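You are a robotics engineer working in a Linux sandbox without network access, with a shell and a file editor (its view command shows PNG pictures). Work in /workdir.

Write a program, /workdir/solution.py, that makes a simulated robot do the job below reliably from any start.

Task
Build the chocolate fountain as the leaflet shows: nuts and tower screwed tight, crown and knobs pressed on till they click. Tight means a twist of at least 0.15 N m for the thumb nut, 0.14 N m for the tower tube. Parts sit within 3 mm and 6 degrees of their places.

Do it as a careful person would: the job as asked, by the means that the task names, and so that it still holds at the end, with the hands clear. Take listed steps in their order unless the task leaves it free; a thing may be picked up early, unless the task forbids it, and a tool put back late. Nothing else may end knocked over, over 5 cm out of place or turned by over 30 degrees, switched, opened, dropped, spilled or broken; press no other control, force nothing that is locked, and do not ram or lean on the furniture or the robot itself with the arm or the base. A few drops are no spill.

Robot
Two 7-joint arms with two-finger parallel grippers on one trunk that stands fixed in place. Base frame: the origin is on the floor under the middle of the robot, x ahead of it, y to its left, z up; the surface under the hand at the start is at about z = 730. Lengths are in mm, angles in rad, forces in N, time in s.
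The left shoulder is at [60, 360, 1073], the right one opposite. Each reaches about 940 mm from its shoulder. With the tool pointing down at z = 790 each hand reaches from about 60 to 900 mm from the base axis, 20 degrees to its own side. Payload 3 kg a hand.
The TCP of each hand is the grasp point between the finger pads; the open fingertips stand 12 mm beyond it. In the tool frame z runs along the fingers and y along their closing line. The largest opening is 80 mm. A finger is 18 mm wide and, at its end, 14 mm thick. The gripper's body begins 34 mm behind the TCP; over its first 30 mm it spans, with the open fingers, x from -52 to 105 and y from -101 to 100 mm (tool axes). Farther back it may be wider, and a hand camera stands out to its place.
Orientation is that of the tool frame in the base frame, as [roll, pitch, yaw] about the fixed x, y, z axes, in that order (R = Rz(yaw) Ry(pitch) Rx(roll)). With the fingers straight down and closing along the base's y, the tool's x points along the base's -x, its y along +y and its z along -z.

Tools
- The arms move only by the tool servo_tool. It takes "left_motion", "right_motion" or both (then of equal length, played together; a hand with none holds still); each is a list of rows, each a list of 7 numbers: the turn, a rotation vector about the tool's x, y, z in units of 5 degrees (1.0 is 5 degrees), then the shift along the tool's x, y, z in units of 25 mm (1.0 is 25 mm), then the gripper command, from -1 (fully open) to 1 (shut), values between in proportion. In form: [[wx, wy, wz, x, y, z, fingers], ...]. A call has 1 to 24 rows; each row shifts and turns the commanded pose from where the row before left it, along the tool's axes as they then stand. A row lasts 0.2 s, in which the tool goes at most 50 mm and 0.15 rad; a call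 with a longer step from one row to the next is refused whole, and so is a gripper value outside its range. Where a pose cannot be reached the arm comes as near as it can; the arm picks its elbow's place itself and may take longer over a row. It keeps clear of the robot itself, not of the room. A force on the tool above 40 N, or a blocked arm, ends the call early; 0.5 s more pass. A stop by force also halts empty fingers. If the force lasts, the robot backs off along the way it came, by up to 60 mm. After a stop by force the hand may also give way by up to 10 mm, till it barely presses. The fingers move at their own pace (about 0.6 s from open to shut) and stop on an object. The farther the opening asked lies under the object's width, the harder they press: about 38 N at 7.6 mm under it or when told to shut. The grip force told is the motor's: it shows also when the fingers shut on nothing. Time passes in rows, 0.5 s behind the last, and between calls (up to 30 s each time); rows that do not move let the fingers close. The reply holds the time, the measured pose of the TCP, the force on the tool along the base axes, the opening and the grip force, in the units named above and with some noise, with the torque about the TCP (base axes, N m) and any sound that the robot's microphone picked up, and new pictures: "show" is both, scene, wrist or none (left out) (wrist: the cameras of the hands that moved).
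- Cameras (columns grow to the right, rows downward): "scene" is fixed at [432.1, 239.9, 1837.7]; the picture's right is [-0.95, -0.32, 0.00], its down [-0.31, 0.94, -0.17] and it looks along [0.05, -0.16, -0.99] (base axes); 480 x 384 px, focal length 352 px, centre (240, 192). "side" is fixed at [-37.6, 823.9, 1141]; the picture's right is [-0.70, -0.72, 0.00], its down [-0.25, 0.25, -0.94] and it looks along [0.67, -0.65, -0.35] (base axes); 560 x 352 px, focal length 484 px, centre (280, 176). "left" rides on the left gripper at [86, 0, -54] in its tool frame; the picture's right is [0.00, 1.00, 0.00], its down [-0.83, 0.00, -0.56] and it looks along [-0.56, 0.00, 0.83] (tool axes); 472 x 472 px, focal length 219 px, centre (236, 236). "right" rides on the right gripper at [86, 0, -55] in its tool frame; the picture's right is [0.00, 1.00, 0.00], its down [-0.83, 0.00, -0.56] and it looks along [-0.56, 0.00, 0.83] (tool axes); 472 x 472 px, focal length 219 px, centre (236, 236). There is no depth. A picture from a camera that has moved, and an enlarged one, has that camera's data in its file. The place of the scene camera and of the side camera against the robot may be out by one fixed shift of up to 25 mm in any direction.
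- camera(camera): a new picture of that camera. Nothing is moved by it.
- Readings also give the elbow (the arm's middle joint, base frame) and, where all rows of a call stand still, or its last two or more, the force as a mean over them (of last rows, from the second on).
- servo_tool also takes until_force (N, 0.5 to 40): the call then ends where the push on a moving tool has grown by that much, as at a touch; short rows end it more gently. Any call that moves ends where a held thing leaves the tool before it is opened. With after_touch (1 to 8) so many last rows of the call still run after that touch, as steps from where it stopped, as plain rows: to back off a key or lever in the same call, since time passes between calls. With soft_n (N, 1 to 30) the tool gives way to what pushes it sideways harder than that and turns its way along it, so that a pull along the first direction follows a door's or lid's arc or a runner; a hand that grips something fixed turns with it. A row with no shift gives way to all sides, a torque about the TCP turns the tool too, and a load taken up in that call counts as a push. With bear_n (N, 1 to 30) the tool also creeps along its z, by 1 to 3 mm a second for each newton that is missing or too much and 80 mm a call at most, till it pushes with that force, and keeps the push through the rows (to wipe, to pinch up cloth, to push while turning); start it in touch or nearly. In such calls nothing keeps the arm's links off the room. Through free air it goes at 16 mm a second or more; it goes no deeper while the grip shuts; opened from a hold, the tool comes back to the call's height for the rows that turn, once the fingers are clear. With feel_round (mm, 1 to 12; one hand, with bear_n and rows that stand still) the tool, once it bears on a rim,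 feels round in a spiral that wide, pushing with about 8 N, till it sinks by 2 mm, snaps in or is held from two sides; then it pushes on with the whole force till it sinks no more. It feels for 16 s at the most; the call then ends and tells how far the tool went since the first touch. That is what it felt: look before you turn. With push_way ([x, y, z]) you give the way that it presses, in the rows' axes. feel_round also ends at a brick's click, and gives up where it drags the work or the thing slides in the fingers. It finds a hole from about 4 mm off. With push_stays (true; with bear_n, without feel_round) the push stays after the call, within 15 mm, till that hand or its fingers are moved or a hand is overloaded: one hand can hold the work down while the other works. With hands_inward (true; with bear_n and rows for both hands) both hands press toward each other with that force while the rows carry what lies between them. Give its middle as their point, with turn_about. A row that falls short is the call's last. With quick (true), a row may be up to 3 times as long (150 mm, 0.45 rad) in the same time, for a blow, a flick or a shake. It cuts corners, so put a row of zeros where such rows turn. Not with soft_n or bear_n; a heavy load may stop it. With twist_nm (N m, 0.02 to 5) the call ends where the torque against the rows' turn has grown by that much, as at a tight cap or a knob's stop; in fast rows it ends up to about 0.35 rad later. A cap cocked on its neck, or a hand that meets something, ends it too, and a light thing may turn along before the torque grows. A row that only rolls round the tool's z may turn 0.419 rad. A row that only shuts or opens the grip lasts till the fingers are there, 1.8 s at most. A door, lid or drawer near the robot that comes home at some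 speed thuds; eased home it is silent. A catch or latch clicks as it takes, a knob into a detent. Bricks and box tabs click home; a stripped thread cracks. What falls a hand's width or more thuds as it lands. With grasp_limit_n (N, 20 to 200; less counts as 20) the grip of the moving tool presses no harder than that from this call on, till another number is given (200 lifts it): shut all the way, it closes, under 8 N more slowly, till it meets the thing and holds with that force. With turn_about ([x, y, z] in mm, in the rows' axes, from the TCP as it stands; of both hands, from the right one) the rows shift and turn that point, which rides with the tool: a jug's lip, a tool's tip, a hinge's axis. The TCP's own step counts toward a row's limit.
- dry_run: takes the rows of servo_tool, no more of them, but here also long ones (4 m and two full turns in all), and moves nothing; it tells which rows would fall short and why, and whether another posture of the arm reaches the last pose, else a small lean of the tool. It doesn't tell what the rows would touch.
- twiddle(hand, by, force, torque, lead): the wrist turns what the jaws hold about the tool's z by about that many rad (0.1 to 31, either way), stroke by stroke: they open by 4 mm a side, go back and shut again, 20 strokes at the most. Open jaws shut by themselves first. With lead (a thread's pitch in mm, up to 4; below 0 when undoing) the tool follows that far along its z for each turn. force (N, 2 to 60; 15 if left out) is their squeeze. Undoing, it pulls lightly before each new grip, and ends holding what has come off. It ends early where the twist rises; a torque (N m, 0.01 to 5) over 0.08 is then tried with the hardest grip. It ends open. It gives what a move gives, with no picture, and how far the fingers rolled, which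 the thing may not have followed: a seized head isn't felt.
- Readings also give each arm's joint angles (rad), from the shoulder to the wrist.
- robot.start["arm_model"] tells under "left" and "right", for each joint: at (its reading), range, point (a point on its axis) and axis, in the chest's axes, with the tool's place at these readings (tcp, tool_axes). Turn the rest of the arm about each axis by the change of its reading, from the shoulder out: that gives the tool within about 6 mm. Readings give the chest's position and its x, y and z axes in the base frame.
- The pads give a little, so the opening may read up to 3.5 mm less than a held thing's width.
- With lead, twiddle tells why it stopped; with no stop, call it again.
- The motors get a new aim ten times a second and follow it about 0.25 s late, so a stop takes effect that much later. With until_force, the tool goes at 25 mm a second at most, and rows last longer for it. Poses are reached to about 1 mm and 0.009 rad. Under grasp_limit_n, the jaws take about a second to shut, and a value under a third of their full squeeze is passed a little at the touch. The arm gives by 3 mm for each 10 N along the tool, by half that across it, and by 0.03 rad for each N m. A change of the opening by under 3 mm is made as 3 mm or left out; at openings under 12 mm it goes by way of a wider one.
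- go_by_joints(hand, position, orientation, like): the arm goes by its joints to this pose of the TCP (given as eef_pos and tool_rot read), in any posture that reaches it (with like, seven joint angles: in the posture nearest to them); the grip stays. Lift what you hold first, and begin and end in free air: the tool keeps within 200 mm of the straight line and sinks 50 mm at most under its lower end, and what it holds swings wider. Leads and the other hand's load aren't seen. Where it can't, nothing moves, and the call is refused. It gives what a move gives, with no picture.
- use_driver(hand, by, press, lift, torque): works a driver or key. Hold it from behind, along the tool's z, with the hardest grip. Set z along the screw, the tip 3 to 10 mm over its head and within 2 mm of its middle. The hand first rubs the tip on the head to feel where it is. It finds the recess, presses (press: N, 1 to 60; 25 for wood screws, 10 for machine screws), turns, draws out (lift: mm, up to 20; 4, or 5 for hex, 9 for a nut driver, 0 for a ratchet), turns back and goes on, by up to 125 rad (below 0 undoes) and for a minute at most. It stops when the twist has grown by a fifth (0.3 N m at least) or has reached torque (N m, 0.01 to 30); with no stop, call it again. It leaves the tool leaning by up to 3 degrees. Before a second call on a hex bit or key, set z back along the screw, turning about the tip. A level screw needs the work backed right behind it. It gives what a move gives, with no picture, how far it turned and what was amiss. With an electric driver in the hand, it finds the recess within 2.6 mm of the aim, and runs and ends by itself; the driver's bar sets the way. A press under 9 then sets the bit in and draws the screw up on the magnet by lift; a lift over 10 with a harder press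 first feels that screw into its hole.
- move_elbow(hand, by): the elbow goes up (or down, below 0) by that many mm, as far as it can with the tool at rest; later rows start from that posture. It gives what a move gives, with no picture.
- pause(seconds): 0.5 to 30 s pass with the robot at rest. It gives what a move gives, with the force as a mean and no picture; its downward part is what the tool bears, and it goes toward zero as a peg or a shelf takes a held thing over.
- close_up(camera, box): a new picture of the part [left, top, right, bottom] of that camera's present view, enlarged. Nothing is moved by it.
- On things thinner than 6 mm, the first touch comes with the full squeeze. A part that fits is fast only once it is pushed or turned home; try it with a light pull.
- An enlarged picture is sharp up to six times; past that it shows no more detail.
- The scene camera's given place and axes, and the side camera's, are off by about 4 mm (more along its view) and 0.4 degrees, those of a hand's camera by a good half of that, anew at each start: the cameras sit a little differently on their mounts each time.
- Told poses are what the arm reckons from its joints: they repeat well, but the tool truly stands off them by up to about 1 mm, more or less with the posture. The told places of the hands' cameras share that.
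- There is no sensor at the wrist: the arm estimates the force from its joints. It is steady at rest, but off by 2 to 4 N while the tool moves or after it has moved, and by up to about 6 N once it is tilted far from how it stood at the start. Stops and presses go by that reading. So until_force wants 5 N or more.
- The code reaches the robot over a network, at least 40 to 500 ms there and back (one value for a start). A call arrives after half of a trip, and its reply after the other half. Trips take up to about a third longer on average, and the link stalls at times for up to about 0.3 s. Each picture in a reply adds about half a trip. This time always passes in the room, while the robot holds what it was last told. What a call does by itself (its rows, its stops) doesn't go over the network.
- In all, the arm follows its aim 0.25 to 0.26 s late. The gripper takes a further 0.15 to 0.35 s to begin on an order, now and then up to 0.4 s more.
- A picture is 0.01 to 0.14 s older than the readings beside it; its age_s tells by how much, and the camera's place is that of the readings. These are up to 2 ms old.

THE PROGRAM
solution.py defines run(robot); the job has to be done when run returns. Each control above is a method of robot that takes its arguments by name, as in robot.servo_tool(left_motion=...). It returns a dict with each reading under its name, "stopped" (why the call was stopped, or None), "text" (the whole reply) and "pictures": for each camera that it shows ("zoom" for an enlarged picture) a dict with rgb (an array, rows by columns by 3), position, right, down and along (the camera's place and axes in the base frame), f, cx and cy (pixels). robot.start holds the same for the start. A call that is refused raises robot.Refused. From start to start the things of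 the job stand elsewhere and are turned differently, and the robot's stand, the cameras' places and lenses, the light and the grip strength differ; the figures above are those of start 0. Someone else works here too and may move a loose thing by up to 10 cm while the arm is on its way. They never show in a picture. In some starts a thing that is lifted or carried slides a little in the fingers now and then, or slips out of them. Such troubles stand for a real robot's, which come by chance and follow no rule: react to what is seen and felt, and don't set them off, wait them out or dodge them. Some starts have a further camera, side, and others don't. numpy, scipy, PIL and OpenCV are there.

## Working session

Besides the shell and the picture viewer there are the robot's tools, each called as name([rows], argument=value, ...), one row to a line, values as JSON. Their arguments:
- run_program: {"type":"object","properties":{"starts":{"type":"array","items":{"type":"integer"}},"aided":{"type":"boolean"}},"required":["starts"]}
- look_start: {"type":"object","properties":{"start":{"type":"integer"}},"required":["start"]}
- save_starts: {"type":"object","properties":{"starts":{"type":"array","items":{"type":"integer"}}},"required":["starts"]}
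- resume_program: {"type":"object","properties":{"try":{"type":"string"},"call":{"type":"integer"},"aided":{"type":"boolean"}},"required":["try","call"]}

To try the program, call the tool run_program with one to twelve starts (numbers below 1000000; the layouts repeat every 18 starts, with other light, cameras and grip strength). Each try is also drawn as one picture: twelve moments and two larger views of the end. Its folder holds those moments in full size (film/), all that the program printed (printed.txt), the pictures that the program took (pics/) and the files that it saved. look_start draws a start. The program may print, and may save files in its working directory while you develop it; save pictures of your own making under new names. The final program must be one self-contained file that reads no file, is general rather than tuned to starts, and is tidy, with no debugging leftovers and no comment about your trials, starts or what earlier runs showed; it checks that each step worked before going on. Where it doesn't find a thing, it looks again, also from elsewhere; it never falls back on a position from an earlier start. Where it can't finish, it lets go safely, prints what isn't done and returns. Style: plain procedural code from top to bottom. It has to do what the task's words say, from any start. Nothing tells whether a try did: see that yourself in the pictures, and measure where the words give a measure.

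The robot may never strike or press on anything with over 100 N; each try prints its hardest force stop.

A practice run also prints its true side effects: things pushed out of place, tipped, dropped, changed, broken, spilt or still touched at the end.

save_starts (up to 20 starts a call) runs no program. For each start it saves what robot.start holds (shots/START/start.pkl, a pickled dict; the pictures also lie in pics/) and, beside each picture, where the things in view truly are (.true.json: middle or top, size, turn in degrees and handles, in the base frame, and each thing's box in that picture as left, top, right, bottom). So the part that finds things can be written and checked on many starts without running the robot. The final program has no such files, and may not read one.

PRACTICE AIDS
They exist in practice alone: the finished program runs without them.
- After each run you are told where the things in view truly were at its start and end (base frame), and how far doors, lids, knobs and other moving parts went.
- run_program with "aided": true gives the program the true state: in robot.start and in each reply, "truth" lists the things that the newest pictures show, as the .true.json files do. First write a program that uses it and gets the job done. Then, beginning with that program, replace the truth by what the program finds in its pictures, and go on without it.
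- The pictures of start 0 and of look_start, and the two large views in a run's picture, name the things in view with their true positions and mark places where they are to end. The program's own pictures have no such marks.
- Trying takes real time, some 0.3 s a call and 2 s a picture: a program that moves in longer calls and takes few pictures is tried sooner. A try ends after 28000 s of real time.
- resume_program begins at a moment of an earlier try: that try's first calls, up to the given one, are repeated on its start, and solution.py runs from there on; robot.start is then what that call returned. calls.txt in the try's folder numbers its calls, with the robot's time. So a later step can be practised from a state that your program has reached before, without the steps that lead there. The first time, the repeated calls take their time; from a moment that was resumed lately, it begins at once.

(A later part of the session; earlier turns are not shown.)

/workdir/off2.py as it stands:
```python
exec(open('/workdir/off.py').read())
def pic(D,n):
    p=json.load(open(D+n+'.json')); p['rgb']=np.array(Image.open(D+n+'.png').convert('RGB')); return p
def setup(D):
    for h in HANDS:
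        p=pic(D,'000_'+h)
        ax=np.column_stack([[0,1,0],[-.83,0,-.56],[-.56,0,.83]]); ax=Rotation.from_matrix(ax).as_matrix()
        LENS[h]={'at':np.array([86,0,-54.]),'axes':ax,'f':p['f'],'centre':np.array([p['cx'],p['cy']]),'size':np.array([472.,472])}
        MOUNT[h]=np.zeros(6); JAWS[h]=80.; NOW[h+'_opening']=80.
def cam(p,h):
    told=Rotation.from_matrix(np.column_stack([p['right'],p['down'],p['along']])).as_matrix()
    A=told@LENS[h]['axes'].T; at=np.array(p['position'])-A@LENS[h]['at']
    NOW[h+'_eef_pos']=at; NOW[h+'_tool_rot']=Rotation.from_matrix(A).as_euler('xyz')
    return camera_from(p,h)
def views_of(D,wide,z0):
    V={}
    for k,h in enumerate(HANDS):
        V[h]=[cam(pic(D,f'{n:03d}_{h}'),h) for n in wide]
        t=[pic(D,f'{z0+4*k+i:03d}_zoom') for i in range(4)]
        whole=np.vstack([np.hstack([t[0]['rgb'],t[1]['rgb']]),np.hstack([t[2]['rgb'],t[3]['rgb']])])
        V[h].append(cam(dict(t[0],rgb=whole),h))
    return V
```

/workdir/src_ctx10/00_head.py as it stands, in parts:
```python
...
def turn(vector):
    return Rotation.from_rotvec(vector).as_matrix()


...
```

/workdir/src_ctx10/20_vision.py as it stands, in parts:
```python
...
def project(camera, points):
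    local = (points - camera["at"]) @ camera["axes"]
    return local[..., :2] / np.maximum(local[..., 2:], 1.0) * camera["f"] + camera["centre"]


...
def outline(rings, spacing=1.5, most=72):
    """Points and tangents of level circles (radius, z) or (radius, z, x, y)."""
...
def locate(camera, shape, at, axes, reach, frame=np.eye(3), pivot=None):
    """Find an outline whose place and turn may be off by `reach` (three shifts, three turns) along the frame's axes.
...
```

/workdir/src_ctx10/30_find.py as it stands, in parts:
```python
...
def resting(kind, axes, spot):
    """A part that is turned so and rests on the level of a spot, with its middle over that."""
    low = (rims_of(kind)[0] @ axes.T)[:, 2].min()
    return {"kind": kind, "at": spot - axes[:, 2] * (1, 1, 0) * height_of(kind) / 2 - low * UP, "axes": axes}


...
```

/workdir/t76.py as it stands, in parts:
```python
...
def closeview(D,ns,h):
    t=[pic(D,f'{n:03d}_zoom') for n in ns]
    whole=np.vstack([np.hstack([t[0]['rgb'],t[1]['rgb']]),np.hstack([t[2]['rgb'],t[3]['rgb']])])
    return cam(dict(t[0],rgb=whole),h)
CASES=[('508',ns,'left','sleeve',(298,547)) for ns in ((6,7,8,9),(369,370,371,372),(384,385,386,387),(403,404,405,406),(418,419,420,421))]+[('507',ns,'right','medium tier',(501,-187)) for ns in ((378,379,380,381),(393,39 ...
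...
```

```bash
cd /workdir; cat src/35_room*; cat src/10_motion*; cat dev_tail.py; cat e16.py; cat e18.py; cat t76.py
```

```text
# ---------------------------------------------------------------- room for the hands

def steps_left():
    """The steps that are still to do, each knob with the pin of its colour."""
    pins = FOUNTAIN.get("pins", {})
    return [(kind, place + pins.get(kind, 0), mouth) for kind, place, mouth in STEPS[len(FOUNTAIN["on"]):]]


def on_base(points):
    """Points given in the frame of the fountain's base, in the robot's frame."""
    return FOUNTAIN["at"] + np.asarray(points, float) @ FOUNTAIN["axes"].T


def posts_at(posts, at, axes):
    """Posts (x, y, radius, top) given in a thing's own frame, in the base frame."""
    return [(*(at + axes @ (x, y, 0))[:2], radius, at[2] + top) for x, y, radius, top in posts]


def middle_of(thing):
    return thing["at"] + thing["axes"][:, 2] * height_of(thing["kind"]) / 2


def rims_at(thing):
    return placed(rims_of(thing["kind"]), thing["at"], thing["axes"])[0]


def posts_of(thing, core=False):
    """Upright cylinders that cover a part, or only the room that nothing else can share with it."""
    kind, at, along = thing["kind"], thing["at"], thing["axes"][:, 2]
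    drums = [drum for drum in PARTS[kind]["drums"] if not core or drum[0] <= core_of(kind)]
    if not is_lying(thing["axes"]):
        x, y, _ = middle_of(thing)
        return [(x, y, radius, at[2] + max(low * along[2], high * along[2])) for radius, low, high in drums]
    posts = []
    for radius, low, high in drums:
        for z in np.clip(np.linspace(low + 2, high - 2, int(high - low) // 9 + 1), 4, height_of(kind) - 4):
            for side in np.linspace(6 - radius, radius - 6, int(radius) // 6 + 1):
                x, y, level = at + z * along + side * np.cross(UP, along)
                posts.append((x, y, 6.0, level + radius))
    return posts


def fountain_posts(fitted, hollow=False):
    posts = [(0, 0, 80, 17), (0, 0, 77, 34), (0, 0, 74, 50), (0, 0, 3, 75)] + [(x, y, 3, 70) for x, y, _ in STUDS]
    posts += [(x, y, 24, 24) for x in (-66, -93, -120) for y in (-37, 0, 37)] + [(-136, y, 7, 24) for y in (-54, 54)]
    posts += [(x, y, 3, 35) for x, y, _ in PINS]
    for kind, (x, y, z) in fitted:
        if kind == "basin" and hollow:
            posts += [(*out * heading(angle)[:2], 4, z + high) for angle in np.radians(np.arange(0, 360, 5))
                      for out, high in ((77, 17), (84, 32))]
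        else:
            posts += [(x, y, radius, z + high) for radius, _, high in PARTS[kind]["drums"]]
    return posts_at(posts, FOUNTAIN["at"], FOUNTAIN["axes"])


def in_basin(thing):
    return apart(middle_of(thing), FOUNTAIN["at"]) < 80


def loose_posts(*but):
    """Posts for all that is on the table, but for the fountain and these parts."""
    things = [thing for thing in THINGS if not any(thing is other for other in but)]
    return np.reshape([*CLUTTER, *(post for thing in things for post in posts_of(thing))], (-1, 4))


def all_posts(*but, later=0, hollow=False):
    """Posts for everything but these parts, as it stands now or will stand so many steps later.

    The basin counts as solid unless the fingers are to go into it."""
    steps = steps_left()[:later]
    gone = {kind for kind, _, _ in steps} - {kind for kind, _, _ in steps_left()[later:]}
    loose = loose_posts(*but, *(thing for thing in THINGS if thing["kind"] in gone))
    fitted = FOUNTAIN["on"] + [(kind, place) for kind, place, _ in steps]
    return np.vstack([loose, fountain_posts(fitted, hollow or any(map(in_basin, but)))])


@functools.cache
def gripper_points(opening):
    """Points on the gripper's underside, in the tool's frame: the fingers first."""
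    fingers = [(x, side * (opening / 2 + out), z) for side in (-1, 1) for x in (-9, 0, 9)
               for out, z in ((0, 12), (14, 12), (20, -10), (26, -27))]
    palm = [(x, y, -37) for x in (-24, 0, 24) for y in np.linspace(-102, 102, 13)]
    palm += [(x, y, -37) for x in np.linspace(-24, 24, 7) for y in (-17, -8, 0, 8, 17)]
    palm += [(x, y, z) for x in (-31, 31) for y in np.linspace(-102, 102, 7) for z in (-50, -105)]
    box = [(x, y, z) for x in (-52, -40) for y in (-30, 0, 30) for z in (-47, -85)]
    camera = [(x, y, z) for x, z in ((45, -60), (62, -60), (78, -48), (95, -52), (110, -66), (110, -85))
              for y in (-14, 0, 14)]
    return np.array(fingers + palm + box + camera, float), len(fingers)


def in_reach(hand, at, axes, spare=0.25):
    """Whether the arm is long enough for this pose, and the wrist has so many rad to spare."""
    roll = lean_and_yaw(hand, at, axes)[1] - bearing(at - 207 * axes[:, 2] - SHOULDER[hand]) - WRIST_MIDDLE[hand]
    return 235 < np.linalg.norm(wrist_of(hand, at, axes)) < ARM and abs(roll) < WRIST_RANGE - spare


def least_gap(points, radii, posts):
    sideways = np.hypot(points[:, :1] - posts[:, 0], points[:, 1:2] - posts[:, 1]) - posts[:, 2]
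    above = points[:, 2:] - posts[:, 3]
    gaps = np.where((sideways > 0) & (above > 0), np.hypot(sideways, above), np.maximum(sideways, above))
    return (gaps - radii).min(initial=40.0)


def clearance(hand, at, axes, opening, posts, load=None):
    """The least gap between the posts and the gripper, its forearm and the points of its load."""
    own, fingers = gripper_points(opening)
    points = (own if load is None else np.vstack([own, load])) @ axes.T + at
    low, high = points.min(0) - 40, points.max(0) + 40
    near = np.all((posts[:, :2] + posts[:, 2:3] > low[:2]) & (posts[:, :2] - posts[:, 2:3] < high[:2]), axis=1)
    wrist = wrist_of(hand, at, axes)
    length = np.linalg.norm(wrist)
    upward = UP - wrist * wrist[2] / length ** 2
    elbow = 0.45 * wrist + 0.7 * upward / np.linalg.norm(upward) * np.sqrt(max(360 ** 2 - length ** 2 / 4, 0))
    arm = np.array([at - 130 * axes[:, 2], at - 200 * axes[:, 2], *np.linspace(wrist, elbow, 6) + SHOULDER[hand]])
    radii = np.array([[50], [60], [80], [80], [70], [65], [65], [65]])
    return min(points[fingers:len(own), 2].min() - TABLE, (arm[:, 2:] - radii).min() - TABLE,
               least_gap(points, 0, posts[near & (posts[:, 3] > low[2])]), least_gap(arm, radii, posts))


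def tip_height(at, axes, opening):
    """How far the gripper's lowest point is over the table."""
    return (gripper_points(opening)[0] @ axes.T + at)[:, 2].min() - TABLE


def load_of(hand):
    return rims_at(HELD[hand]) if hand in HELD else None


def unwind(hand):
    """Go up and aside by the joints, into the arm's plain posture."""
    at, axes = pose(hand)
    glide(hand, *drawn_in(hand, np.append(at[:2], max(at[2], TABLE + 390)), axes), step=30.0)
    side = np.sign(SHOULDER[hand][1])
    call("go_by_joints", hand=hand, position=[460.0, 440.0 * side, TABLE + 390], orientation=[np.pi, 0.0, np.pi],
         like=[-0.2, -0.5, 0.0, 2.4, 0.0, 1.2, -0.2])


def travel(hand, at, axes):
    """Go up, across at the lowest height that is clear, and down to a pose, slowly at the end."""
    posts, load = all_posts(), load_of(hand)
    opening = max(JAWS[hand], NOW[hand + "_opening"])
    for attempt in range(2):
        if attempt or abs(NOW[hand + "_joint angles"][0]) > 2.0:
            unwind(hand)
        start = pose(hand)
        for height in np.arange(min(start[0][2], at[2]), TABLE + 420, 10):
            ends = [(np.append(there[:2], max(there[2], height)), turned) for there, turned in (start, (at, axes))]
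            way = [*ends, *route(hand, *ends, height, 0.3)]
            if all(clearance(hand, *each, opening, posts, load) > 14 for each in way):
                break
        poses = route(hand, start, (at, axes), height)
        poses += [(at + rise * UP, axes) for rise in (39, 26, 13, 0) if at[2] + rise < poses[-1][0][2]]
        reply = play(hand, rows_through(hand, poses) + still(hand, 2))
        if "at its end" not in reply["text"] or np.linalg.norm(pose(hand)[0] - at) < 4:
            break
    check_free(hand)
    if reply["stopped"] and hand in HELD:
        check_grip(hand)
    if reply["stopped"] or np.linalg.norm(pose(hand)[0] - at) > 12:
        raise Trouble(f"the {hand} hand did not get where it was sent")


def park(hand):
    at = np.array([380.0, 520.0 * np.sign(SHOULDER[hand][1]), TABLE + 330])
    if np.linalg.norm(pose(hand)[0] - at) > 30:
        travel(hand, at, facing(0))


def make_way_for(hand):
    park(other_than(hand))


def arm_follows(hand, poses):
    """Whether the arm, by a dry run, gets to the first of these poses and on through the others."""
    way = route(hand, pose(hand), poses[0], max(poses[0][0][2], TABLE + 150))
    rows = rows_through(hand, way[len(way) // 12::len(way) // 12 + 1] + poses, 1000.0, 1.5)
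    return "fall short" not in call("dry_run", **{hand + "_motion": rows})["text"]


def shows(hand, at, axes, points):
    """Whether the camera would see nearly all these points from this pose, past the fingers and what they hold."""
    lens = lens_at(hand, at, axes)
    seen = in_view(lens, points)
    if hand in HELD:
        there, turned = at + axes @ HELD[hand]["at"], axes @ HELD[hand]["axes"]
        drums = [(radius + 2, low, high) for radius, low, high in PARTS[HELD[hand]["kind"]]["drums"]]
        seen &= ~hidden((points - there) @ turned, (lens["at"] - there) @ turned, drums)
    return seen.mean() > 0.87


def go_to_see(hand, points, axes, up):
    """Go to the lowest clear pose that shows these points from so far up at least, turned so if that can be."""
    posts, load = all_posts(), load_of(hand)
    top = np.append((points.min(0) + points.max(0))[:2] / 2, points[:, 2].max())
    points = points[::len(points) // 24 + 1]
    lean, yaw = lean_and_yaw(hand, top, axes)
    outward = 0.35 * np.cross(heading(bearing(top - SHOULDER[hand])), UP)
    for tilt, extra, rise, across, along in itertools.product(
            (lean, outward), (0, -0.4, 0.4, -0.9, 0.9, np.pi), range(0, 200, 20), (0, 45, -45), (69, 86, 43, 17, 0)):
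        axes = facing(yaw + extra, tilt)
        at = top - axes @ (along, across, 0) * (1, 1, 0) + (up + rise) * UP
        if (in_reach(hand, at, axes, 0.1) and shows(hand, at, axes, points)
                and clearance(hand, at, axes, JAWS[hand], posts, load) > 9):
            return travel(hand, at, axes)
    raise Trouble("there is no room to take a close look")


# ---------------------------------------------------------------- moving

def call(control, **arguments):
    reply = getattr(NOW["robot"], control)(**arguments)
    NOW.update(reply)
    NOW["sounds"] += " ".join(line for line in reply["text"].splitlines() if line.startswith("heard"))
    return reply


def pose(hand):
    return np.array(NOW[hand + "_eef_pos"], float), Rotation.from_euler("xyz", NOW[hand + "_tool_rot"]).as_matrix()


def wrist_roll(hand):
    """How far the last joint stands from the middle of its range, counted as a yaw."""
    return np.sign(SHOULDER[hand][1]) * NOW[hand + "_joint angles"][6] - WRIST_MIDDLE[hand]


def lean_and_yaw(hand, at, axes, roll=0.0):
    """The inverse of facing(), with the yaw counted the way that the wrist can turn: nearest to this roll."""
    lean = lean_of(-axes[:, 2])
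    near = bearing(at - 207 * axes[:, 2] - SHOULDER[hand]) + WRIST_MIDDLE[hand] + roll
    return lean, near + wrapped(bearing((turn(-lean) @ axes @ DOWNWARD)[:, 0]) - near)


def plumb(hand):
    """The tool's present axes with the lean taken out."""
    return facing(lean_and_yaw(hand, *pose(hand))[1])


def rows_through(hand, poses, step=45.0, angle=0.14):
    at, axes = pose(hand)
    rows = []
    for to, to_axes in poses:
        swing = turn_of(axes.T @ to_axes)
        count = int(np.ceil(max(np.linalg.norm(to - at) / step, np.linalg.norm(swing) / angle, 0.5)))
        for _ in range(count):
            shift = (to - at) @ axes / count
            rows.append([*np.degrees(swing / count) / 5, *shift / 25, 1 - JAWS[hand] / 40])
            axes = axes @ turn(swing / count)
        at = to
    return rows


def still(hand, count):
    return [[0.0] * 6 + [1 - JAWS[hand] / 40] for _ in range(count)]


def play(hand, rows, **options):
    for first in range(0, len(rows), 24):
        reply = call("servo_tool", **{hand + "_motion": rows[first:first + 24]}, **options)
        if reply["stopped"]:
            break
    return reply


def glide(hand, at, axes=None, step=45.0, **options):
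    return play(hand, rows_through(hand, [(at, pose(hand)[1] if axes is None else axes)], step), **options)


def settle(hand, at, axes, within=0.45):
    """Go straight to a pose near by and correct what the arm misses it by."""
    for attempt in range(4):
        now, now_axes = pose(hand)
        askew = attempt < 2 and np.linalg.norm(turn_of(now_axes.T @ axes)) > 0.012
        if apart(at, now) < within + 0.1 * attempt and abs(at[2] - now[2]) < 1.0 and not askew:
            break
        goal = now + (at - now) * (0.6 if attempt else 1), axes if askew else now_axes
        play(hand, rows_through(hand, [goal], 12.0) + still(hand, 2))
        check_free(hand)


def check_free(hand):
    if np.linalg.norm(NOW[hand + "_ft_force"]) > 13:
        raise Trouble(f"the {hand} hand has met something")


def feel_toward(hand, at, force, step, slack):
    """Go straight to a place, or till the hand meets something twice at one spot. Returns how far it still is."""
    for _ in range(4):
        before = pose(hand)[0]
        stopped = glide(hand, at, step=step, until_force=force)["stopped"]
        now = pose(hand)[0]
        if not stopped or np.linalg.norm(at - now) < slack or np.linalg.norm(now - before) < 1.5:
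            break
    return np.linalg.norm(at - now)


def set_jaws(hand, opening, **options):
    JAWS[hand] = float(np.clip(opening, 0, 80))
    return play(hand, still(hand, 1), **options)


def wrist_of(hand, at, axes):
    """The middle of the wrist, as seen from the shoulder."""
    flange = at - 207 * axes[:, 2] - SHOULDER[hand]
    across = flange - axes[:, 2] * (flange @ axes[:, 2])
    return flange - 88 * across / np.linalg.norm(across)


def drawn_in(hand, at, axes):
    """The pose, moved toward the shoulder if the arm is too short for it."""
    wrist = wrist_of(hand, at, axes)
    return at - wrist * (1, 1, 0) * max(1 - np.sqrt(max(ARM ** 2 - wrist[2] ** 2, 0)) / np.hypot(*wrist[:2]), 0), axes


def route(hand, start, goal, height, stride=1.0):
    """Poses from the start up to the height, and across while turning till they are over the goal."""
    (lean, yaw), (to_lean, to_yaw) = lean_and_yaw(hand, *start, wrist_roll(hand)), lean_and_yaw(hand, *goal)
    first, last = (np.append(at[:2], max(at[2], height)) for at, _ in (start, goal))
    swing = np.hypot(to_yaw - yaw, np.linalg.norm(to_lean - lean))
    count = int(np.ceil(max(np.linalg.norm(last - first) / 42, swing / 0.135, 1) / stride))
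    poses = [(first, start[1])] if first[2] > start[0][2] + 1 else []
    for share in np.arange(1, count + 1) / count:
        axes = facing(yaw + share * (to_yaw - yaw), lean + share * (to_lean - lean))
        poses.append((first + share * (last - first), axes))
    return [drawn_in(hand, *each) for each in poses]



# ================= DEV =================
import pickle as _pk, time as _time, re as _re
np.set_printoptions(precision=2,suppress=True,linewidth=170)
_LOG=open('log.txt','w')
def log(*a):
    print(*a,file=_LOG,flush=True)
class _Dev:
    def __init__(s,r,n): s.r=r; s.n=n; s.h='left'; s.start=r.start; s.Refused=r.Refused
    def __getattr__(s,name):
        f=getattr(s.r,name)
        def g(**k):
            s.n+=1
            try: rep=f(**k)
            except s.r.Refused as e:
                log(f'#{s.n} {name} REFUSED {e}'); raise
            h=k.get('hand') or ('left' if 'left_motion' in k else 'right' if 'right_motion' in k else getattr(s,'h','left')); s.h=h
            o={a:(len(b) if a.endswith('_motion') else b) for a,b in k.items() if a not in('hand','box')}
            if h+'_eef_pos' in rep:
                t=rep['text']
                extra=[l for l in t.split('\n') if l.strip() and not _re.match(r'(t:|left_|right_|chest|truth|left joints|right joints)',l)]
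                log(f"#{s.n} {name[:5]} {' '.join(f'{a}={b}' for a,b in o.items()).replace('_motion','')} t{rep['t']:.0f} {np.array(rep[h+'_eef_pos'])} F{np.array(rep[h+'_ft_force'])} M{np.array(rep[h+'_moment'])} o{rep[h+'_opening']} g{rep[h+'_grip_force']} j{np.array(rep[h+'_joint angles'][:3]).round(1)}",' | '.join(extra)[:400])
            elif name=='dry_run': log(f'#{s.n} dry',rep['text'][:200])
            return rep
        return g
_N=[0]
def overlay(c,P,name,col=(0,255,0)):
    im=np.ascontiguousarray(c['rgb'][...,::-1].astype(np.uint8))
    for q in project(c,P)-0.5:
        if abs(q).max()<3000: cv2.circle(im,(int(q[0]*8),int(q[1]*8)),8,col,-1,cv2.LINE_AA,3)
    _N[0]+=1
    cv2.imwrite(f'o{NOW["robot"].n:03d}_{_N[0]:03d}_{name}.jpg',im,[1,88])
_locate=locate
def locate(camera,shape,near,axes,*a,**k):
    r=_locate(camera,shape,near,axes,*a,**k)
    if camera['rgb'].shape[0]>600 or _Q[0]: return r
    log('    loc',r[0],'moved',r[0]-near,'tilt',np.degrees(lean_of(r[1][:,2])[:2]),'dyaw',round(np.degrees(turn_of(r[1]@axes.T)[2]),1),'share',round(r[2],2))
    overlay(camera,placed(shape,r[0],r[1])[0],'loc')
    return r
_Q=[0]
_find_part=find_part
def find_part(camera,kind,at,axes,*a):
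    _Q[0]=1; r=_find_part(camera,kind,at,axes,*a); _Q[0]=0
    if camera['rgb'].shape[0]<=600:
        log('    find',kind,r[0],'moved',r[0]-at,'share',round(r[2],2))
        overlay(camera,placed(shape_of(kind,camera['at'],r[0],r[1]),r[0],r[1])[0],'find')
    return r
_camera_from=camera_from
def camera_from(picture,hand):
    c=_camera_from(picture,hand)
    _pk.dump(dict(c,rgb=cv2.imencode('.png',picture['rgb'])[1]),open(f'c{NOW["robot"].n:03d}.pkl','wb'))
    return c
_solve_mount=solve_mount
def solve_mount(hand,*a):
    r=_solve_mount(hand,*a); log('    mount',hand,MOUNT[hand][:3],np.degrees(MOUNT[hand][3:]),'misfit',round(r,2)); return r
_STATE=('JAWS','LENS','MOUNT','HELD','THINGS','FOUNTAIN','CLUTTER','MISTAKEN','FAILED','FALLEN')
X={}
def checkpoint(name):
    n=NOW['robot'].n
    _pk.dump((n,{k:globals()[k] for k in _STATE+('X',)},{k:v for k,v in NOW.items() if k not in('robot','pictures','truth','text')}),open(f'ck_{name}.pkl','wb'))
    log(f'=== checkpoint {name} call {n}')
def dev_begin(robot):
    if _RESUME:
        n,st,now=_pk.loads(_RESUME)
        for k,v in st.items():
            g=globals()[k]
            g.extend(v) if isinstance(g,list) else g.update(v)
        NOW.update(now); NOW.update(robot.start); NOW['robot']=_Dev(robot,n)
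        return True
    NOW.update(robot.start); NOW['robot']=_Dev(robot,0)
    return False
import traceback
QUICK=True
_fit=fit
def note(e):
    log('!! TROUBLE',e); X['n']=X.get('n',0)+1
    if X['n']>=9: raise RuntimeError('dev stop')
def fit(kind,place,mouth):
    log('--',kind,'t',NOW['t'])
    try: _fit(kind,place,mouth)
    except Trouble as e: note(e); raise
    checkpoint(f'{len(FOUNTAIN["on"]):02d}')
_tu=take_up_again
def take_up_again(kind,place):
    log('-- (again',kind,FOUNTAIN['left at'],')')
    try: r=_tu(kind,place)
    except Trouble as e: note(e); raise
    log('-- (again found',r,[(t['kind'],t['at'],t['axes'][:,2],t['score']) for t in THINGS if in_basin(t)],')'); return r
_survey=survey
def survey(w,s):
    _survey(w,s); log('SURVEY',[(t['kind'],t['at'][:2].round().tolist(),round(float(t['score']),2)) for t in THINGS],'MISSING',[k for k in set(w) if w.count(k)>sum(t['kind']==k for t in THINGS)])
_cal=calibrate
def calibrate(h):
    try: _cal(h)
    except Trouble as e: note(e); raise
_finish=finish
def finish(hand,kind,place,height):
    if QUICK and kind=='thumb nut' and len(FOUNTAIN['on'])!=3+int(LENS['left']['f'])%3:
        at, axes = pose(hand); excess = wrist_roll(hand) - np.clip(wrist_roll(hand), -2, 2)
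        play(hand, rows_through(hand, [(at + 35 * UP, axes), (at + 35 * UP, spin(-excess) @ axes)], 20.0) + still(hand, 2))
        FOUNTAIN['on'].append((kind,place)); FOUNTAIN.pop('left at',0); return
    _finish(hand,kind,place,height)
_se=seat_errors
def seat_errors(hand,kind,place,near):
    n=NOW['robot'].n
    for e in _se(hand,kind,place,near):
        if np.linalg.norm(e)>2.2 or NOW['robot'].n>n+1: log('?? SEAT',kind,e,'calls',NOW['robot'].n-n)
        yield e
_run=run
_begin=begin
def begin(robot):
    if not _RESUME: _begin(robot)
def run(robot):
    dev_begin(robot); NOW['sounds']=''
    try: _run(NOW['robot'])
    except Exception: log(traceback.format_exc()[-900:]); print('EXC',traceback.format_exc()[-200:])
    log('END',len(FOUNTAIN['on']),NOW['t'])
_sd=set_down
def set_down(hand):
    log('-- (set down',HELD[hand]['kind'],')'); r=_sd(hand); log('   put at',r['at']); return r
_mc=move_cornered_parts
def move_cornered_parts():
    try: _mc()
    except Trouble as e: note(f'early {e}'); raise
_pu=pick_up
def pick_up(h,thing,at,axes):
    log('   pick',thing['kind'],h,at,'lean',round(np.linalg.norm(lean_of(-axes[:,2])),2),'room',round(clearance(h,at,axes,opening_round(grip_on(thing,at,axes)),all_posts(thing)),1)); return _pu(h,thing,at,axes)
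_ch=check_hold
def check_hold(h):
    a=HELD[h]; _ch(h); b=HELD[h]; d=np.linalg.norm(a['at']-b['at']); t=np.degrees(np.linalg.norm(np.cross(a['axes'][:,2],b['axes'][:,2])))
    if a is b: log('?? HOLD not seen',a['kind'])
    elif d>2 or t>3: log('?? HOLD moved',a['kind'],b['at']-a['at'],round(t,1))

_best_rest=best_rest
def misplace(hand,where):
    global best_rest
    kind=HELD[hand]['kind']; held=HELD[hand]; rnd=np.random.default_rng(int(NOW['t']*10))
    log('-- (misplace',kind,where,')')
    if where=='table':
        best_rest=lambda held: facing(0)@turn((0,1.0,0))@held['axes']
        try: t=_sd(hand)
        finally: best_rest=_best_rest
        THINGS.pop(); FOUNTAIN['left at']=middle_of(t)
    else:
        lean=0.5 if kind=='thumb nut' else 0.0; posts=all_posts(hollow=True); opts=[]
        for a in np.radians([60,180,300]):
            spot=on_base((20 if kind=='foot' else 46)*heading(a)+(75 if kind=='foot' else 53)*UP)
            for yaw in np.radians(np.arange(0,360,15)):
                t=resting(kind,facing(yaw)@turn((0,lean,0))@held['axes'],spot); at,axes=tool_for(held,t['at'],t['axes'])
                if in_reach(hand,at,axes): opts.append((min(clearance(hand,at+UP,axes,opening_for(kind),posts),8)-0.3*strain(hand,at,axes)+2*rnd.random(),at,axes,t))
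        _,at,axes,t=max(opts,key=lambda o:o[0])
        travel(hand,at+25*UP,axes); lower(hand,t['at'][2]+0.5); let_go(hand,50.0); FOUNTAIN['left at']=t['at']
    log('   misplaced at',middle_of(t)); FALLEN.add(kind)
    raise Trouble('dev misplaced '+kind)
_fetch=fetch
SETS=[{'thumb nut':'basin','auger':'table','white knob':'table'},{'seal':'basin','thumb nut':'table','crown':'table'},{'thumb nut':'basin','seal':'basin','crown':'table'},{'thumb nut':'table','auger':'table','crown':'table'}]
def fetch(kind,suits):
    hand=_fetch(kind,suits)
    todo=X.setdefault('todo',dict(SETS[int(sum(NOW['robot'].start['pictures']['left']['rgb'].ravel()[:997].astype(int)))%4]))
    if kind in todo and (kind!='thumb nut' or len(FOUNTAIN['on'])==3+int(sum(NOW['robot'].start['pictures']['right']['rgb'].ravel()[:997].astype(int)))%3): misplace(hand,todo.pop(kind))
    return hand
import traceback
QUICK=False
_fit=fit
def note(e):
    log('!! TROUBLE',e); X['n']=X.get('n',0)+1
    if X['n']>=7: raise RuntimeError('dev stop')
def fit(kind,place,mouth):
    log('--',kind,'t',NOW['t'])
    try: _fit(kind,place,mouth)
    except Trouble as e: note(e); raise
    checkpoint(f'{len(FOUNTAIN["on"]):02d}')
_tu=take_up_again
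def take_up_again(kind,place):
    log('-- (again',kind,FOUNTAIN['left at'],')')
    try: r=_tu(kind,place)
    except Trouble as e: note(e); raise
    log('-- (again found',r,[(t['kind'],t['at'],t['axes'][:,2],t['score']) for t in THINGS if in_basin(t)],')'); return r
_survey=survey
def survey(w,s):
    _survey(w,s); log('SURVEY',[(t['kind'],t['at'][:2].round().tolist(),round(float(t['score']),2)) for t in THINGS],'MISSING',[k for k in set(w) if w.count(k)>sum(t['kind']==k for t in THINGS)])
_cal=calibrate
def calibrate(h):
    try: _cal(h)
    except Trouble as e: note(e); raise
_finish=finish
def finish(hand,kind,place,height):
    if QUICK and kind=='thumb nut' and len(FOUNTAIN['on'])!=3+int(LENS['left']['f'])%3:
        at, axes = pose(hand); excess = wrist_roll(hand) - np.clip(wrist_roll(hand), -2, 2)
        play(hand, rows_through(hand, [(at + 35 * UP, axes), (at + 35 * UP, spin(-excess) @ axes)], 20.0) + still(hand, 2))
        FOUNTAIN['on'].append((kind,place)); FOUNTAIN.pop('left at',0); return
    _finish(hand,kind,place,height)
_se=seat_errors
def seat_errors(hand,kind,place,near):
    n=NOW['robot'].n
    for e in _se(hand,kind,place,near):
        if np.linalg.norm(e)>2.2 or NOW['robot'].n>n+1: log('?? SEAT',kind,e,'calls',NOW['robot'].n-n)
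        yield e
_run=run
_begin=begin
def begin(robot):
    if not _RESUME: _begin(robot)
def run(robot):
    dev_begin(robot); NOW['sounds']=''
    try: _run(NOW['robot'])
    except Exception: log(traceback.format_exc()[-900:]); print('EXC',traceback.format_exc()[-200:])
    log('END',len(FOUNTAIN['on']),NOW['t'])
_sd=set_down
def set_down(hand):
    log('-- (set down',HELD[hand]['kind'],')'); r=_sd(hand); log('   put at',r['at']); return r
_mc=move_cornered_parts
def move_cornered_parts():
    try: _mc()
    except Trouble as e: note(f'early {e}'); raise
_pu=pick_up
def pick_up(h,thing,at,axes):
    log('   pick',thing['kind'],h,at,'lean',round(np.linalg.norm(lean_of(-axes[:,2])),2),'room',round(clearance(h,at,axes,opening_for(thing['kind']),all_posts(thing)),1)); return _pu(h,thing,at,axes)
_ch=check_hold
def check_hold(h):
    a=HELD[h]; _ch(h); b=HELD[h]; d=np.linalg.norm(a['at']-b['at']); t=np.degrees(np.linalg.norm(np.cross(a['axes'][:,2],b['axes'][:,2])))
    if a is b: log('?? HOLD not seen',a['kind'])
    elif d>2 or t>3: log('?? HOLD moved',a['kind'],b['at']-a['at'],round(t,1))
_mr=make_room_for
def make_room_for(t):
    log('-- (make room',t['kind'],t['at'],'base',FOUNTAIN['at'],round(bearing(FOUNTAIN['axes'][:,0]),3),')'); _mr(t)
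    log('-- (made room',FOUNTAIN['at'],round(bearing(FOUNTAIN['axes'][:,0]),3),best_room(t),')')
_mc2=move_cornered_parts
def move_cornered_parts():
    if FOUNTAIN['at'][0]<700 and not FOUNTAIN['on'] and not X.get('put'):
        X['put']=1
        thing=[t for t in THINGS if t['kind']=='seal'][0]
        hand=take(thing,lambda h,held:False)[0]; held=HELD[hand]; posts=all_posts(); opts=[]
        for a in (-0.1,0.1,-0.3,0.3,-0.5,0.5):
            spot=FOUNTAIN['at']+126*heading(a)
            for yaw in np.radians(np.arange(0,360,15)):
                t=resting('seal',spin(yaw)@best_rest(held),spot); at,axes=tool_for(held,t['at'],t['axes'])
                if in_reach(hand,at,axes): opts.append((min(clearance(hand,at+UP,axes,38,posts),6)-0.1*strain(hand,at,axes)-3*abs(a),at,axes,t))
        m,at,axes,t=max(opts,key=lambda o:o[0]); log('-- (dev put',t['at'],m,')')
        travel(hand,at+10*UP,axes); lower(hand,t['at'][2]-1); let_go(hand,45.0); THINGS.append(dict(t,score=1.0))
    elif FOUNTAIN['on'] or FOUNTAIN['at'][0]>=700: _mc2()
    if X.get('put') and len(FOUNTAIN['on'])==3: raise RuntimeError('dev stop')
exec(open('off2.py').read())
def closeview(D,ns,h):
    t=[pic(D,f'{n:03d}_zoom') for n in ns]
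    whole=np.vstack([np.hstack([t[0]['rgb'],t[1]['rgb']]),np.hstack([t[2]['rgb'],t[3]['rgb']])])
    return cam(dict(t[0],rgb=whole),h)
CASES=[('508',ns,'left','sleeve',(298,547)) for ns in ((6,7,8,9),(369,370,371,372),(384,385,386,387),(403,404,405,406),(418,419,420,421))]+[('507',ns,'right','medium tier',(501,-187)) for ns in ((378,379,380,381),(393,394,395,396),(407,408,409,410))]
if __name__=='__main__':
  for s,ns,h,kind,at in CASES:
    D=f'runs/057_start{s}/pics/'; setup(D); c=closeview(D,ns,h); v=overhead(c); at=np.array([*at,730.])
    sc=ring_scores(c,v,PARTS[kind]['rings']); m=np.linalg.norm(v['grid'][...,:2]-at[:2],axis=2)<10
    i=np.unravel_index(np.argmax(sc*m),sc.shape); p=np.append(v['grid'][i][:2],730)
    around = tints_at(c, outline([(core_of(kind) + 12, 0)])[0] + p); w=v['wood']
    bare = (abs(around[:, 0] - w[0]) < 0.17) & (around[:, 1] > w[1] - 0.28)
    print(s,ns[0],'pix',project(c,at).round(),'seen',v['seen'][i],'ring',round(float(sc[i]),2),p,'rank',int((np.array([sc[j] for j in peaks(sc,21,.3,99)])>sc[i]).sum()),'bare',bare.mean().round(2),'amiss',round(float(colour_amiss(c,kind,p,w)),2),'tint',np.median(tints_at(c, outline([PARTS[kind]["spot"]])[0] + p), axis=0)-np.append(w[:2],np.median(around[bare,2])),'share',round(find_part(c,kind,p,np.eye(3),2.,2.)[2],2),flush=True)
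```

```bash
cd /workdir; cat > t80.py <<'E'
exec(open('t76.py').read().split("if __name__")[0])
D='runs/057_start507/pics/'; setup(D); ims=[]
for s,ns,h,kind,at in CASES[5:]:
    c=closeview(D,ns,h); g=resting(kind,turn((0,np.pi,0)),np.array([*at,730.]))
    a,ax,sh=locate(c,outline([(49,0)]),g['at'],g['axes'],(8,8,1,0,0,0))
    p=project(c,a); x,y=p.astype(int); im=cv2.resize(c['rgb'][y-70:y+70,x-70:x+70,::-1].astype(np.uint8),None,fx=4,fy=4,interpolation=cv2.INTER_CUBIC); ims.append(im)
    print(a,sh,c['at'])
    for z in (0,3,6,9,11,14,25):
        print(z,[round(float(locate(c,outline([(r,z)]),a,ax,(0.3,0.3,0.1,0,0,0))[2]),2) for r in (17.9,19.1,21.5,30,38,44,47.5)])
cv2.imwrite('v.png',np.hstack(ims))
E
timeout 100 python3 t80.py; cat src/20_vision.py | sed -n 95,205p
```

```text
[ 500.27 -187.14  755.03] 0.7916666666666666 [ 508.7 -169.4 1231.1]
0 [0.57, 0.42, 0.29, 0.0, 0.03, 0.07, 0.0]
3 [0.51, 0.43, 0.39, 0.0, 0.03, 0.06, 0.01]
6 [0.47, 0.51, 0.43, 0.0, 0.03, 0.1, 0.03]
9 [0.43, 0.62, 0.47, 0.0, 0.03, 0.1, 0.06]
11 [0.38, 0.71, 0.53, 0.0, 0.03, 0.12, 0.0]
14 [0.25, 0.85, 0.54, 0.0, 0.0, 0.15, 0.0]
25 [0.0, 0.64, 0.39, 0.0, 0.0, 0.1, 0.0]
[ 501.63 -186.79  755.06] 0.9722222222222222 [ 420.  -279.1 1199.9]
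0 [0.21, 0.12, 0.35, 0.0, 0.0, 0.08, 0.0]
3 [0.25, 0.19, 0.17, 0.0, 0.0, 0.08, 0.03]
6 [0.44, 0.42, 0.22, 0.0, 0.0, 0.06, 0.08]
9 [0.35, 0.93, 0.26, 0.0, 0.0, 0.0, 0.28]
11 [0.03, 0.92, 0.26, 0.0, 0.0, 0.0, 0.31]
14 [0.39, 0.57, 0.31, 0.0, 0.0, 0.0, 0.28]
25 [0.42, 0.24, 0.26, 0.0, 0.0, 0.03, 0.1]
[ 501.17 -186.93  755.05] 0.6666666666666666 [ 540.  -239.7 1189.4]
0 [0.31, 0.6, 0.36, 0.0, 0.01, 0.07, 0.0]
3 [0.4, 0.54, 0.36, 0.0, 0.03, 0.11, 0.0]
6 [0.29, 0.62, 0.36, 0.0, 0.03, 0.07, 0.01]
9 [0.0, 0.93, 0.56, 0.0, 0.01, 0.11, 0.0]
11 [0.0, 0.92, 0.56, 0.0, 0.01, 0.07, 0.0]
14 [0.28, 0.56, 0.42, 0.0, 0.0, 0.06, 0.04]
25 [0.53, 0.25, 0.44, 0.0, 0.0, 0.08, 0.12]
    """What stacked cylinders show to an eye in their own frame: rims, sides and bores."""
    rims = [(radius, z) for radius, *ends in drums for z in ends]
    rims = [(radius, z) for radius, z in rims
            if not any(z == level and 0 < abs(radius - other) < 2 for other, level in rims)]
    shapes = [outline(rims + list(bores))]
    for radius, low, high in drums:
        heights = np.arange(low + 1, high, 1.5)[:, None] * UP
        for side in (-1, 1) if np.hypot(*eye[:2]) > radius + 0.2 * abs(eye[2] - high) else ():
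            edge = radius * heading(bearing(eye) + side * np.arccos(radius / np.hypot(*eye[:2])))
            shapes.append((edge + heights, 0 * heights + UP))
    return unhidden(joined(*shapes), eye, drums)


def likeliest(camera, posed, reach):
    """A few different sets of numbers within +-reach at which the outline that posed() gives lies on edges."""
    chance = np.random.default_rng(0)
    numbers = chance.uniform(-1, 1, (5000, len(reach))) * reach
    numbers[:1500] *= chance.uniform(0, 0.6, (1500, 1))
    points = posed(np.zeros((1, len(reach))))[0][0]
    seen = np.flatnonzero(in_view(camera, points))
    if len(seen) < 12:
        return numbers[:0]
    seen = seen[::len(seen) // 90 + 1]
    pixels = project(camera, posed(np.vstack([0 * reach, np.diag(reach)]), seen)[0])
    sway = np.maximum(np.linalg.norm(pixels[1:] - pixels[0], axis=2).mean(1), 1e-6)
    blur = 2.0
    while blur < 8 and np.prod(np.maximum(sway / blur, 1)) > 2500:
        blur *= 2
    for blur in (blur, max(blur / 2, 1.5), 1.5):
        small = cv2.resize(camera["rgb"], None, fx=1 / blur, fy=1 / blur, interpolation=cv2.INTER_AREA)
        edges = np.pad(edge_map(small), ((1, 1), (1, 1), (0, 0)))
        points, tangents = posed(numbers, seen)
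        pixels = project(camera, points)
        run, rise = np.moveaxis(project(camera, points + 0.1 * tangents) - pixels, -1, 0)
        cos2, sin2 = np.moveaxis(sample(edges, pixels / blur + 1), -1, 0)
        match = (cos2 * (rise * rise - run * run) - sin2 * 2 * run * rise) / (run * run + rise * rise + 1e-12)
        order = np.argsort(-match.mean(1))[:300]
        pixels, best = pixels[order], []
        while len(order) and len(best) < 12:
            best.append(numbers[order[0]])
            other = np.linalg.norm(pixels - pixels[0], axis=2).mean(1) > 2 * blur
            order, pixels = order[other], pixels[other]
        jitter = np.minimum(blur / sway, 0.3) * reach * chance.uniform(0, 1.5, (100 * len(best), 1))
        numbers = np.clip(np.repeat(best, 100, axis=0) + jitter * chance.normal(size=jitter.shape), -reach, reach)
    return np.array(best[:3])


def nearest_edges(camera, points, tangents, span):
    """For each outline point the nearest clear edge within `span` pixels: its pixel and normal, and if there is one."""
    if "light" not in camera:
        camera["light"] = cv2.GaussianBlur(np.sqrt(camera["rgb"] + 10), (0, 0), 1.0)
    pixels = project(camera, points)
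    along = project(camera, points + 0.1 * tangents) - pixels
    along /= np.linalg.norm(along, axis=1, keepdims=True) + 1e-9
    normals = along[:, ::-1] * (1, -1)
    steps = np.arange(-np.ceil(span) - 1, np.ceil(span) + 1.1, 0.5)
    line = pixels[:, None] + steps[None, :, None] * normals[:, None]
    behind, here, ahead = (sample(camera["light"], line + k * along[:, None]) for k in (-1.5, 0, 1.5))
    profile = (behind + here + ahead) / 3
    slope = np.linalg.norm(profile[:, 2:] - profile[:, :-2], axis=2)
    slant = np.linalg.norm(ahead - behind, axis=2)[:, 1:-1] / 3
    steps = steps[1:-1]
    middle = slope[:, 1:-1]
    crests = (middle >= slope[:, :-2]) & (middle > slope[:, 2:]) & (middle > 2.5 * slant[:, 1:-1])
    merit = crests * np.minimum(middle, 0.5 * slope.max(1, keepdims=True)) * np.exp(-0.7 * (steps[1:-1] / span) ** 2)
    best, row = merit.argmax(1) + 1, np.arange(len(points))
    before, top, after = slope[row, best - 1], slope[row, best], slope[row, best + 1]
    offset = steps[best] + 0.25 * (before - after) / np.minimum(before - 2 * top + after, -1e-6)
    return pixels + normals * offset[:, None], normals, (merit.max(1) > 0) & (top > 0.15)


def refine(camera, posed, numbers, spread):
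    """Fit the numbers to the edges. Returns them and the share of the visible outline that then lies on an edge."""
    trials = np.vstack([0 * spread, np.diag(spread) * 1e-3])
    for span in (5, 4, 3, 3):
        points, tangents = (array[0] for array in posed(numbers[None]))
        edges, normals, found = nearest_edges(camera, points, tangents, span)
        seen = in_view(camera, points)
        found = np.flatnonzero(found & seen)
        if len(found) < 12:
            return numbers, 0.0
        for _ in range(3):
            misses = ((project(camera, posed(numbers + trials, found)[0]) - edges[found]) * normals[found]).sum(2)
            miss, slopes = misses[0], (misses[1:] - misses[0]) * 1e3
            weights = 1 / (1 + (miss / max(0.4, 1.5 * np.median(abs(miss)))) ** 2) ** 2
            normal = (slopes * weights) @ slopes.T + 8 * np.eye(len(spread))
            numbers = numbers - spread * np.linalg.solve(normal, slopes @ (weights * miss) + 8 * numbers / spread)
    return numbers, float((abs(miss) < 1.0).sum() / max(seen.sum(), 0.5 * len(seen)))


def locate(camera, shape, at, axes, reach, frame=np.eye(3), pivot=None):
    """Find an outline whose place and turn may be off by `reach` (three shifts, three turns) along the frame's axes.

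    Returns its place, its axes and the share of it that was seen there."""
    points, tangents = placed(shape, at, axes)
    middle = points.mean(0)
    pivot = middle if pivot is None else pivot
    swell = (points - middle) / np.linalg.norm(points - middle, axis=1).mean()
    reach = np.maximum([*reach, 0.2], 1e-4)

    def posed(numbers, which=slice(None)):
        turns = turn(-numbers[:, 3:6] @ frame.T)
        moved = (points[which] - pivot + swell[which] * numbers[:, 6, None, None]) @ turns
        return moved + pivot + (numbers[:, :3] @ frame.T)[:, None], tangents[which] @ turns

    fits = [refine(camera, posed, numbers, reach / 2) for numbers in likeliest(camera, posed, reach)]
    numbers, share = max(fits, key=lambda fit: fit[1], default=(0 * reach, 0.0))
    turned = turn(frame @ numbers[3:6])
    return pivot + turned @ (at - pivot) + frame @ numbers[:3], turned @ axes, share
```

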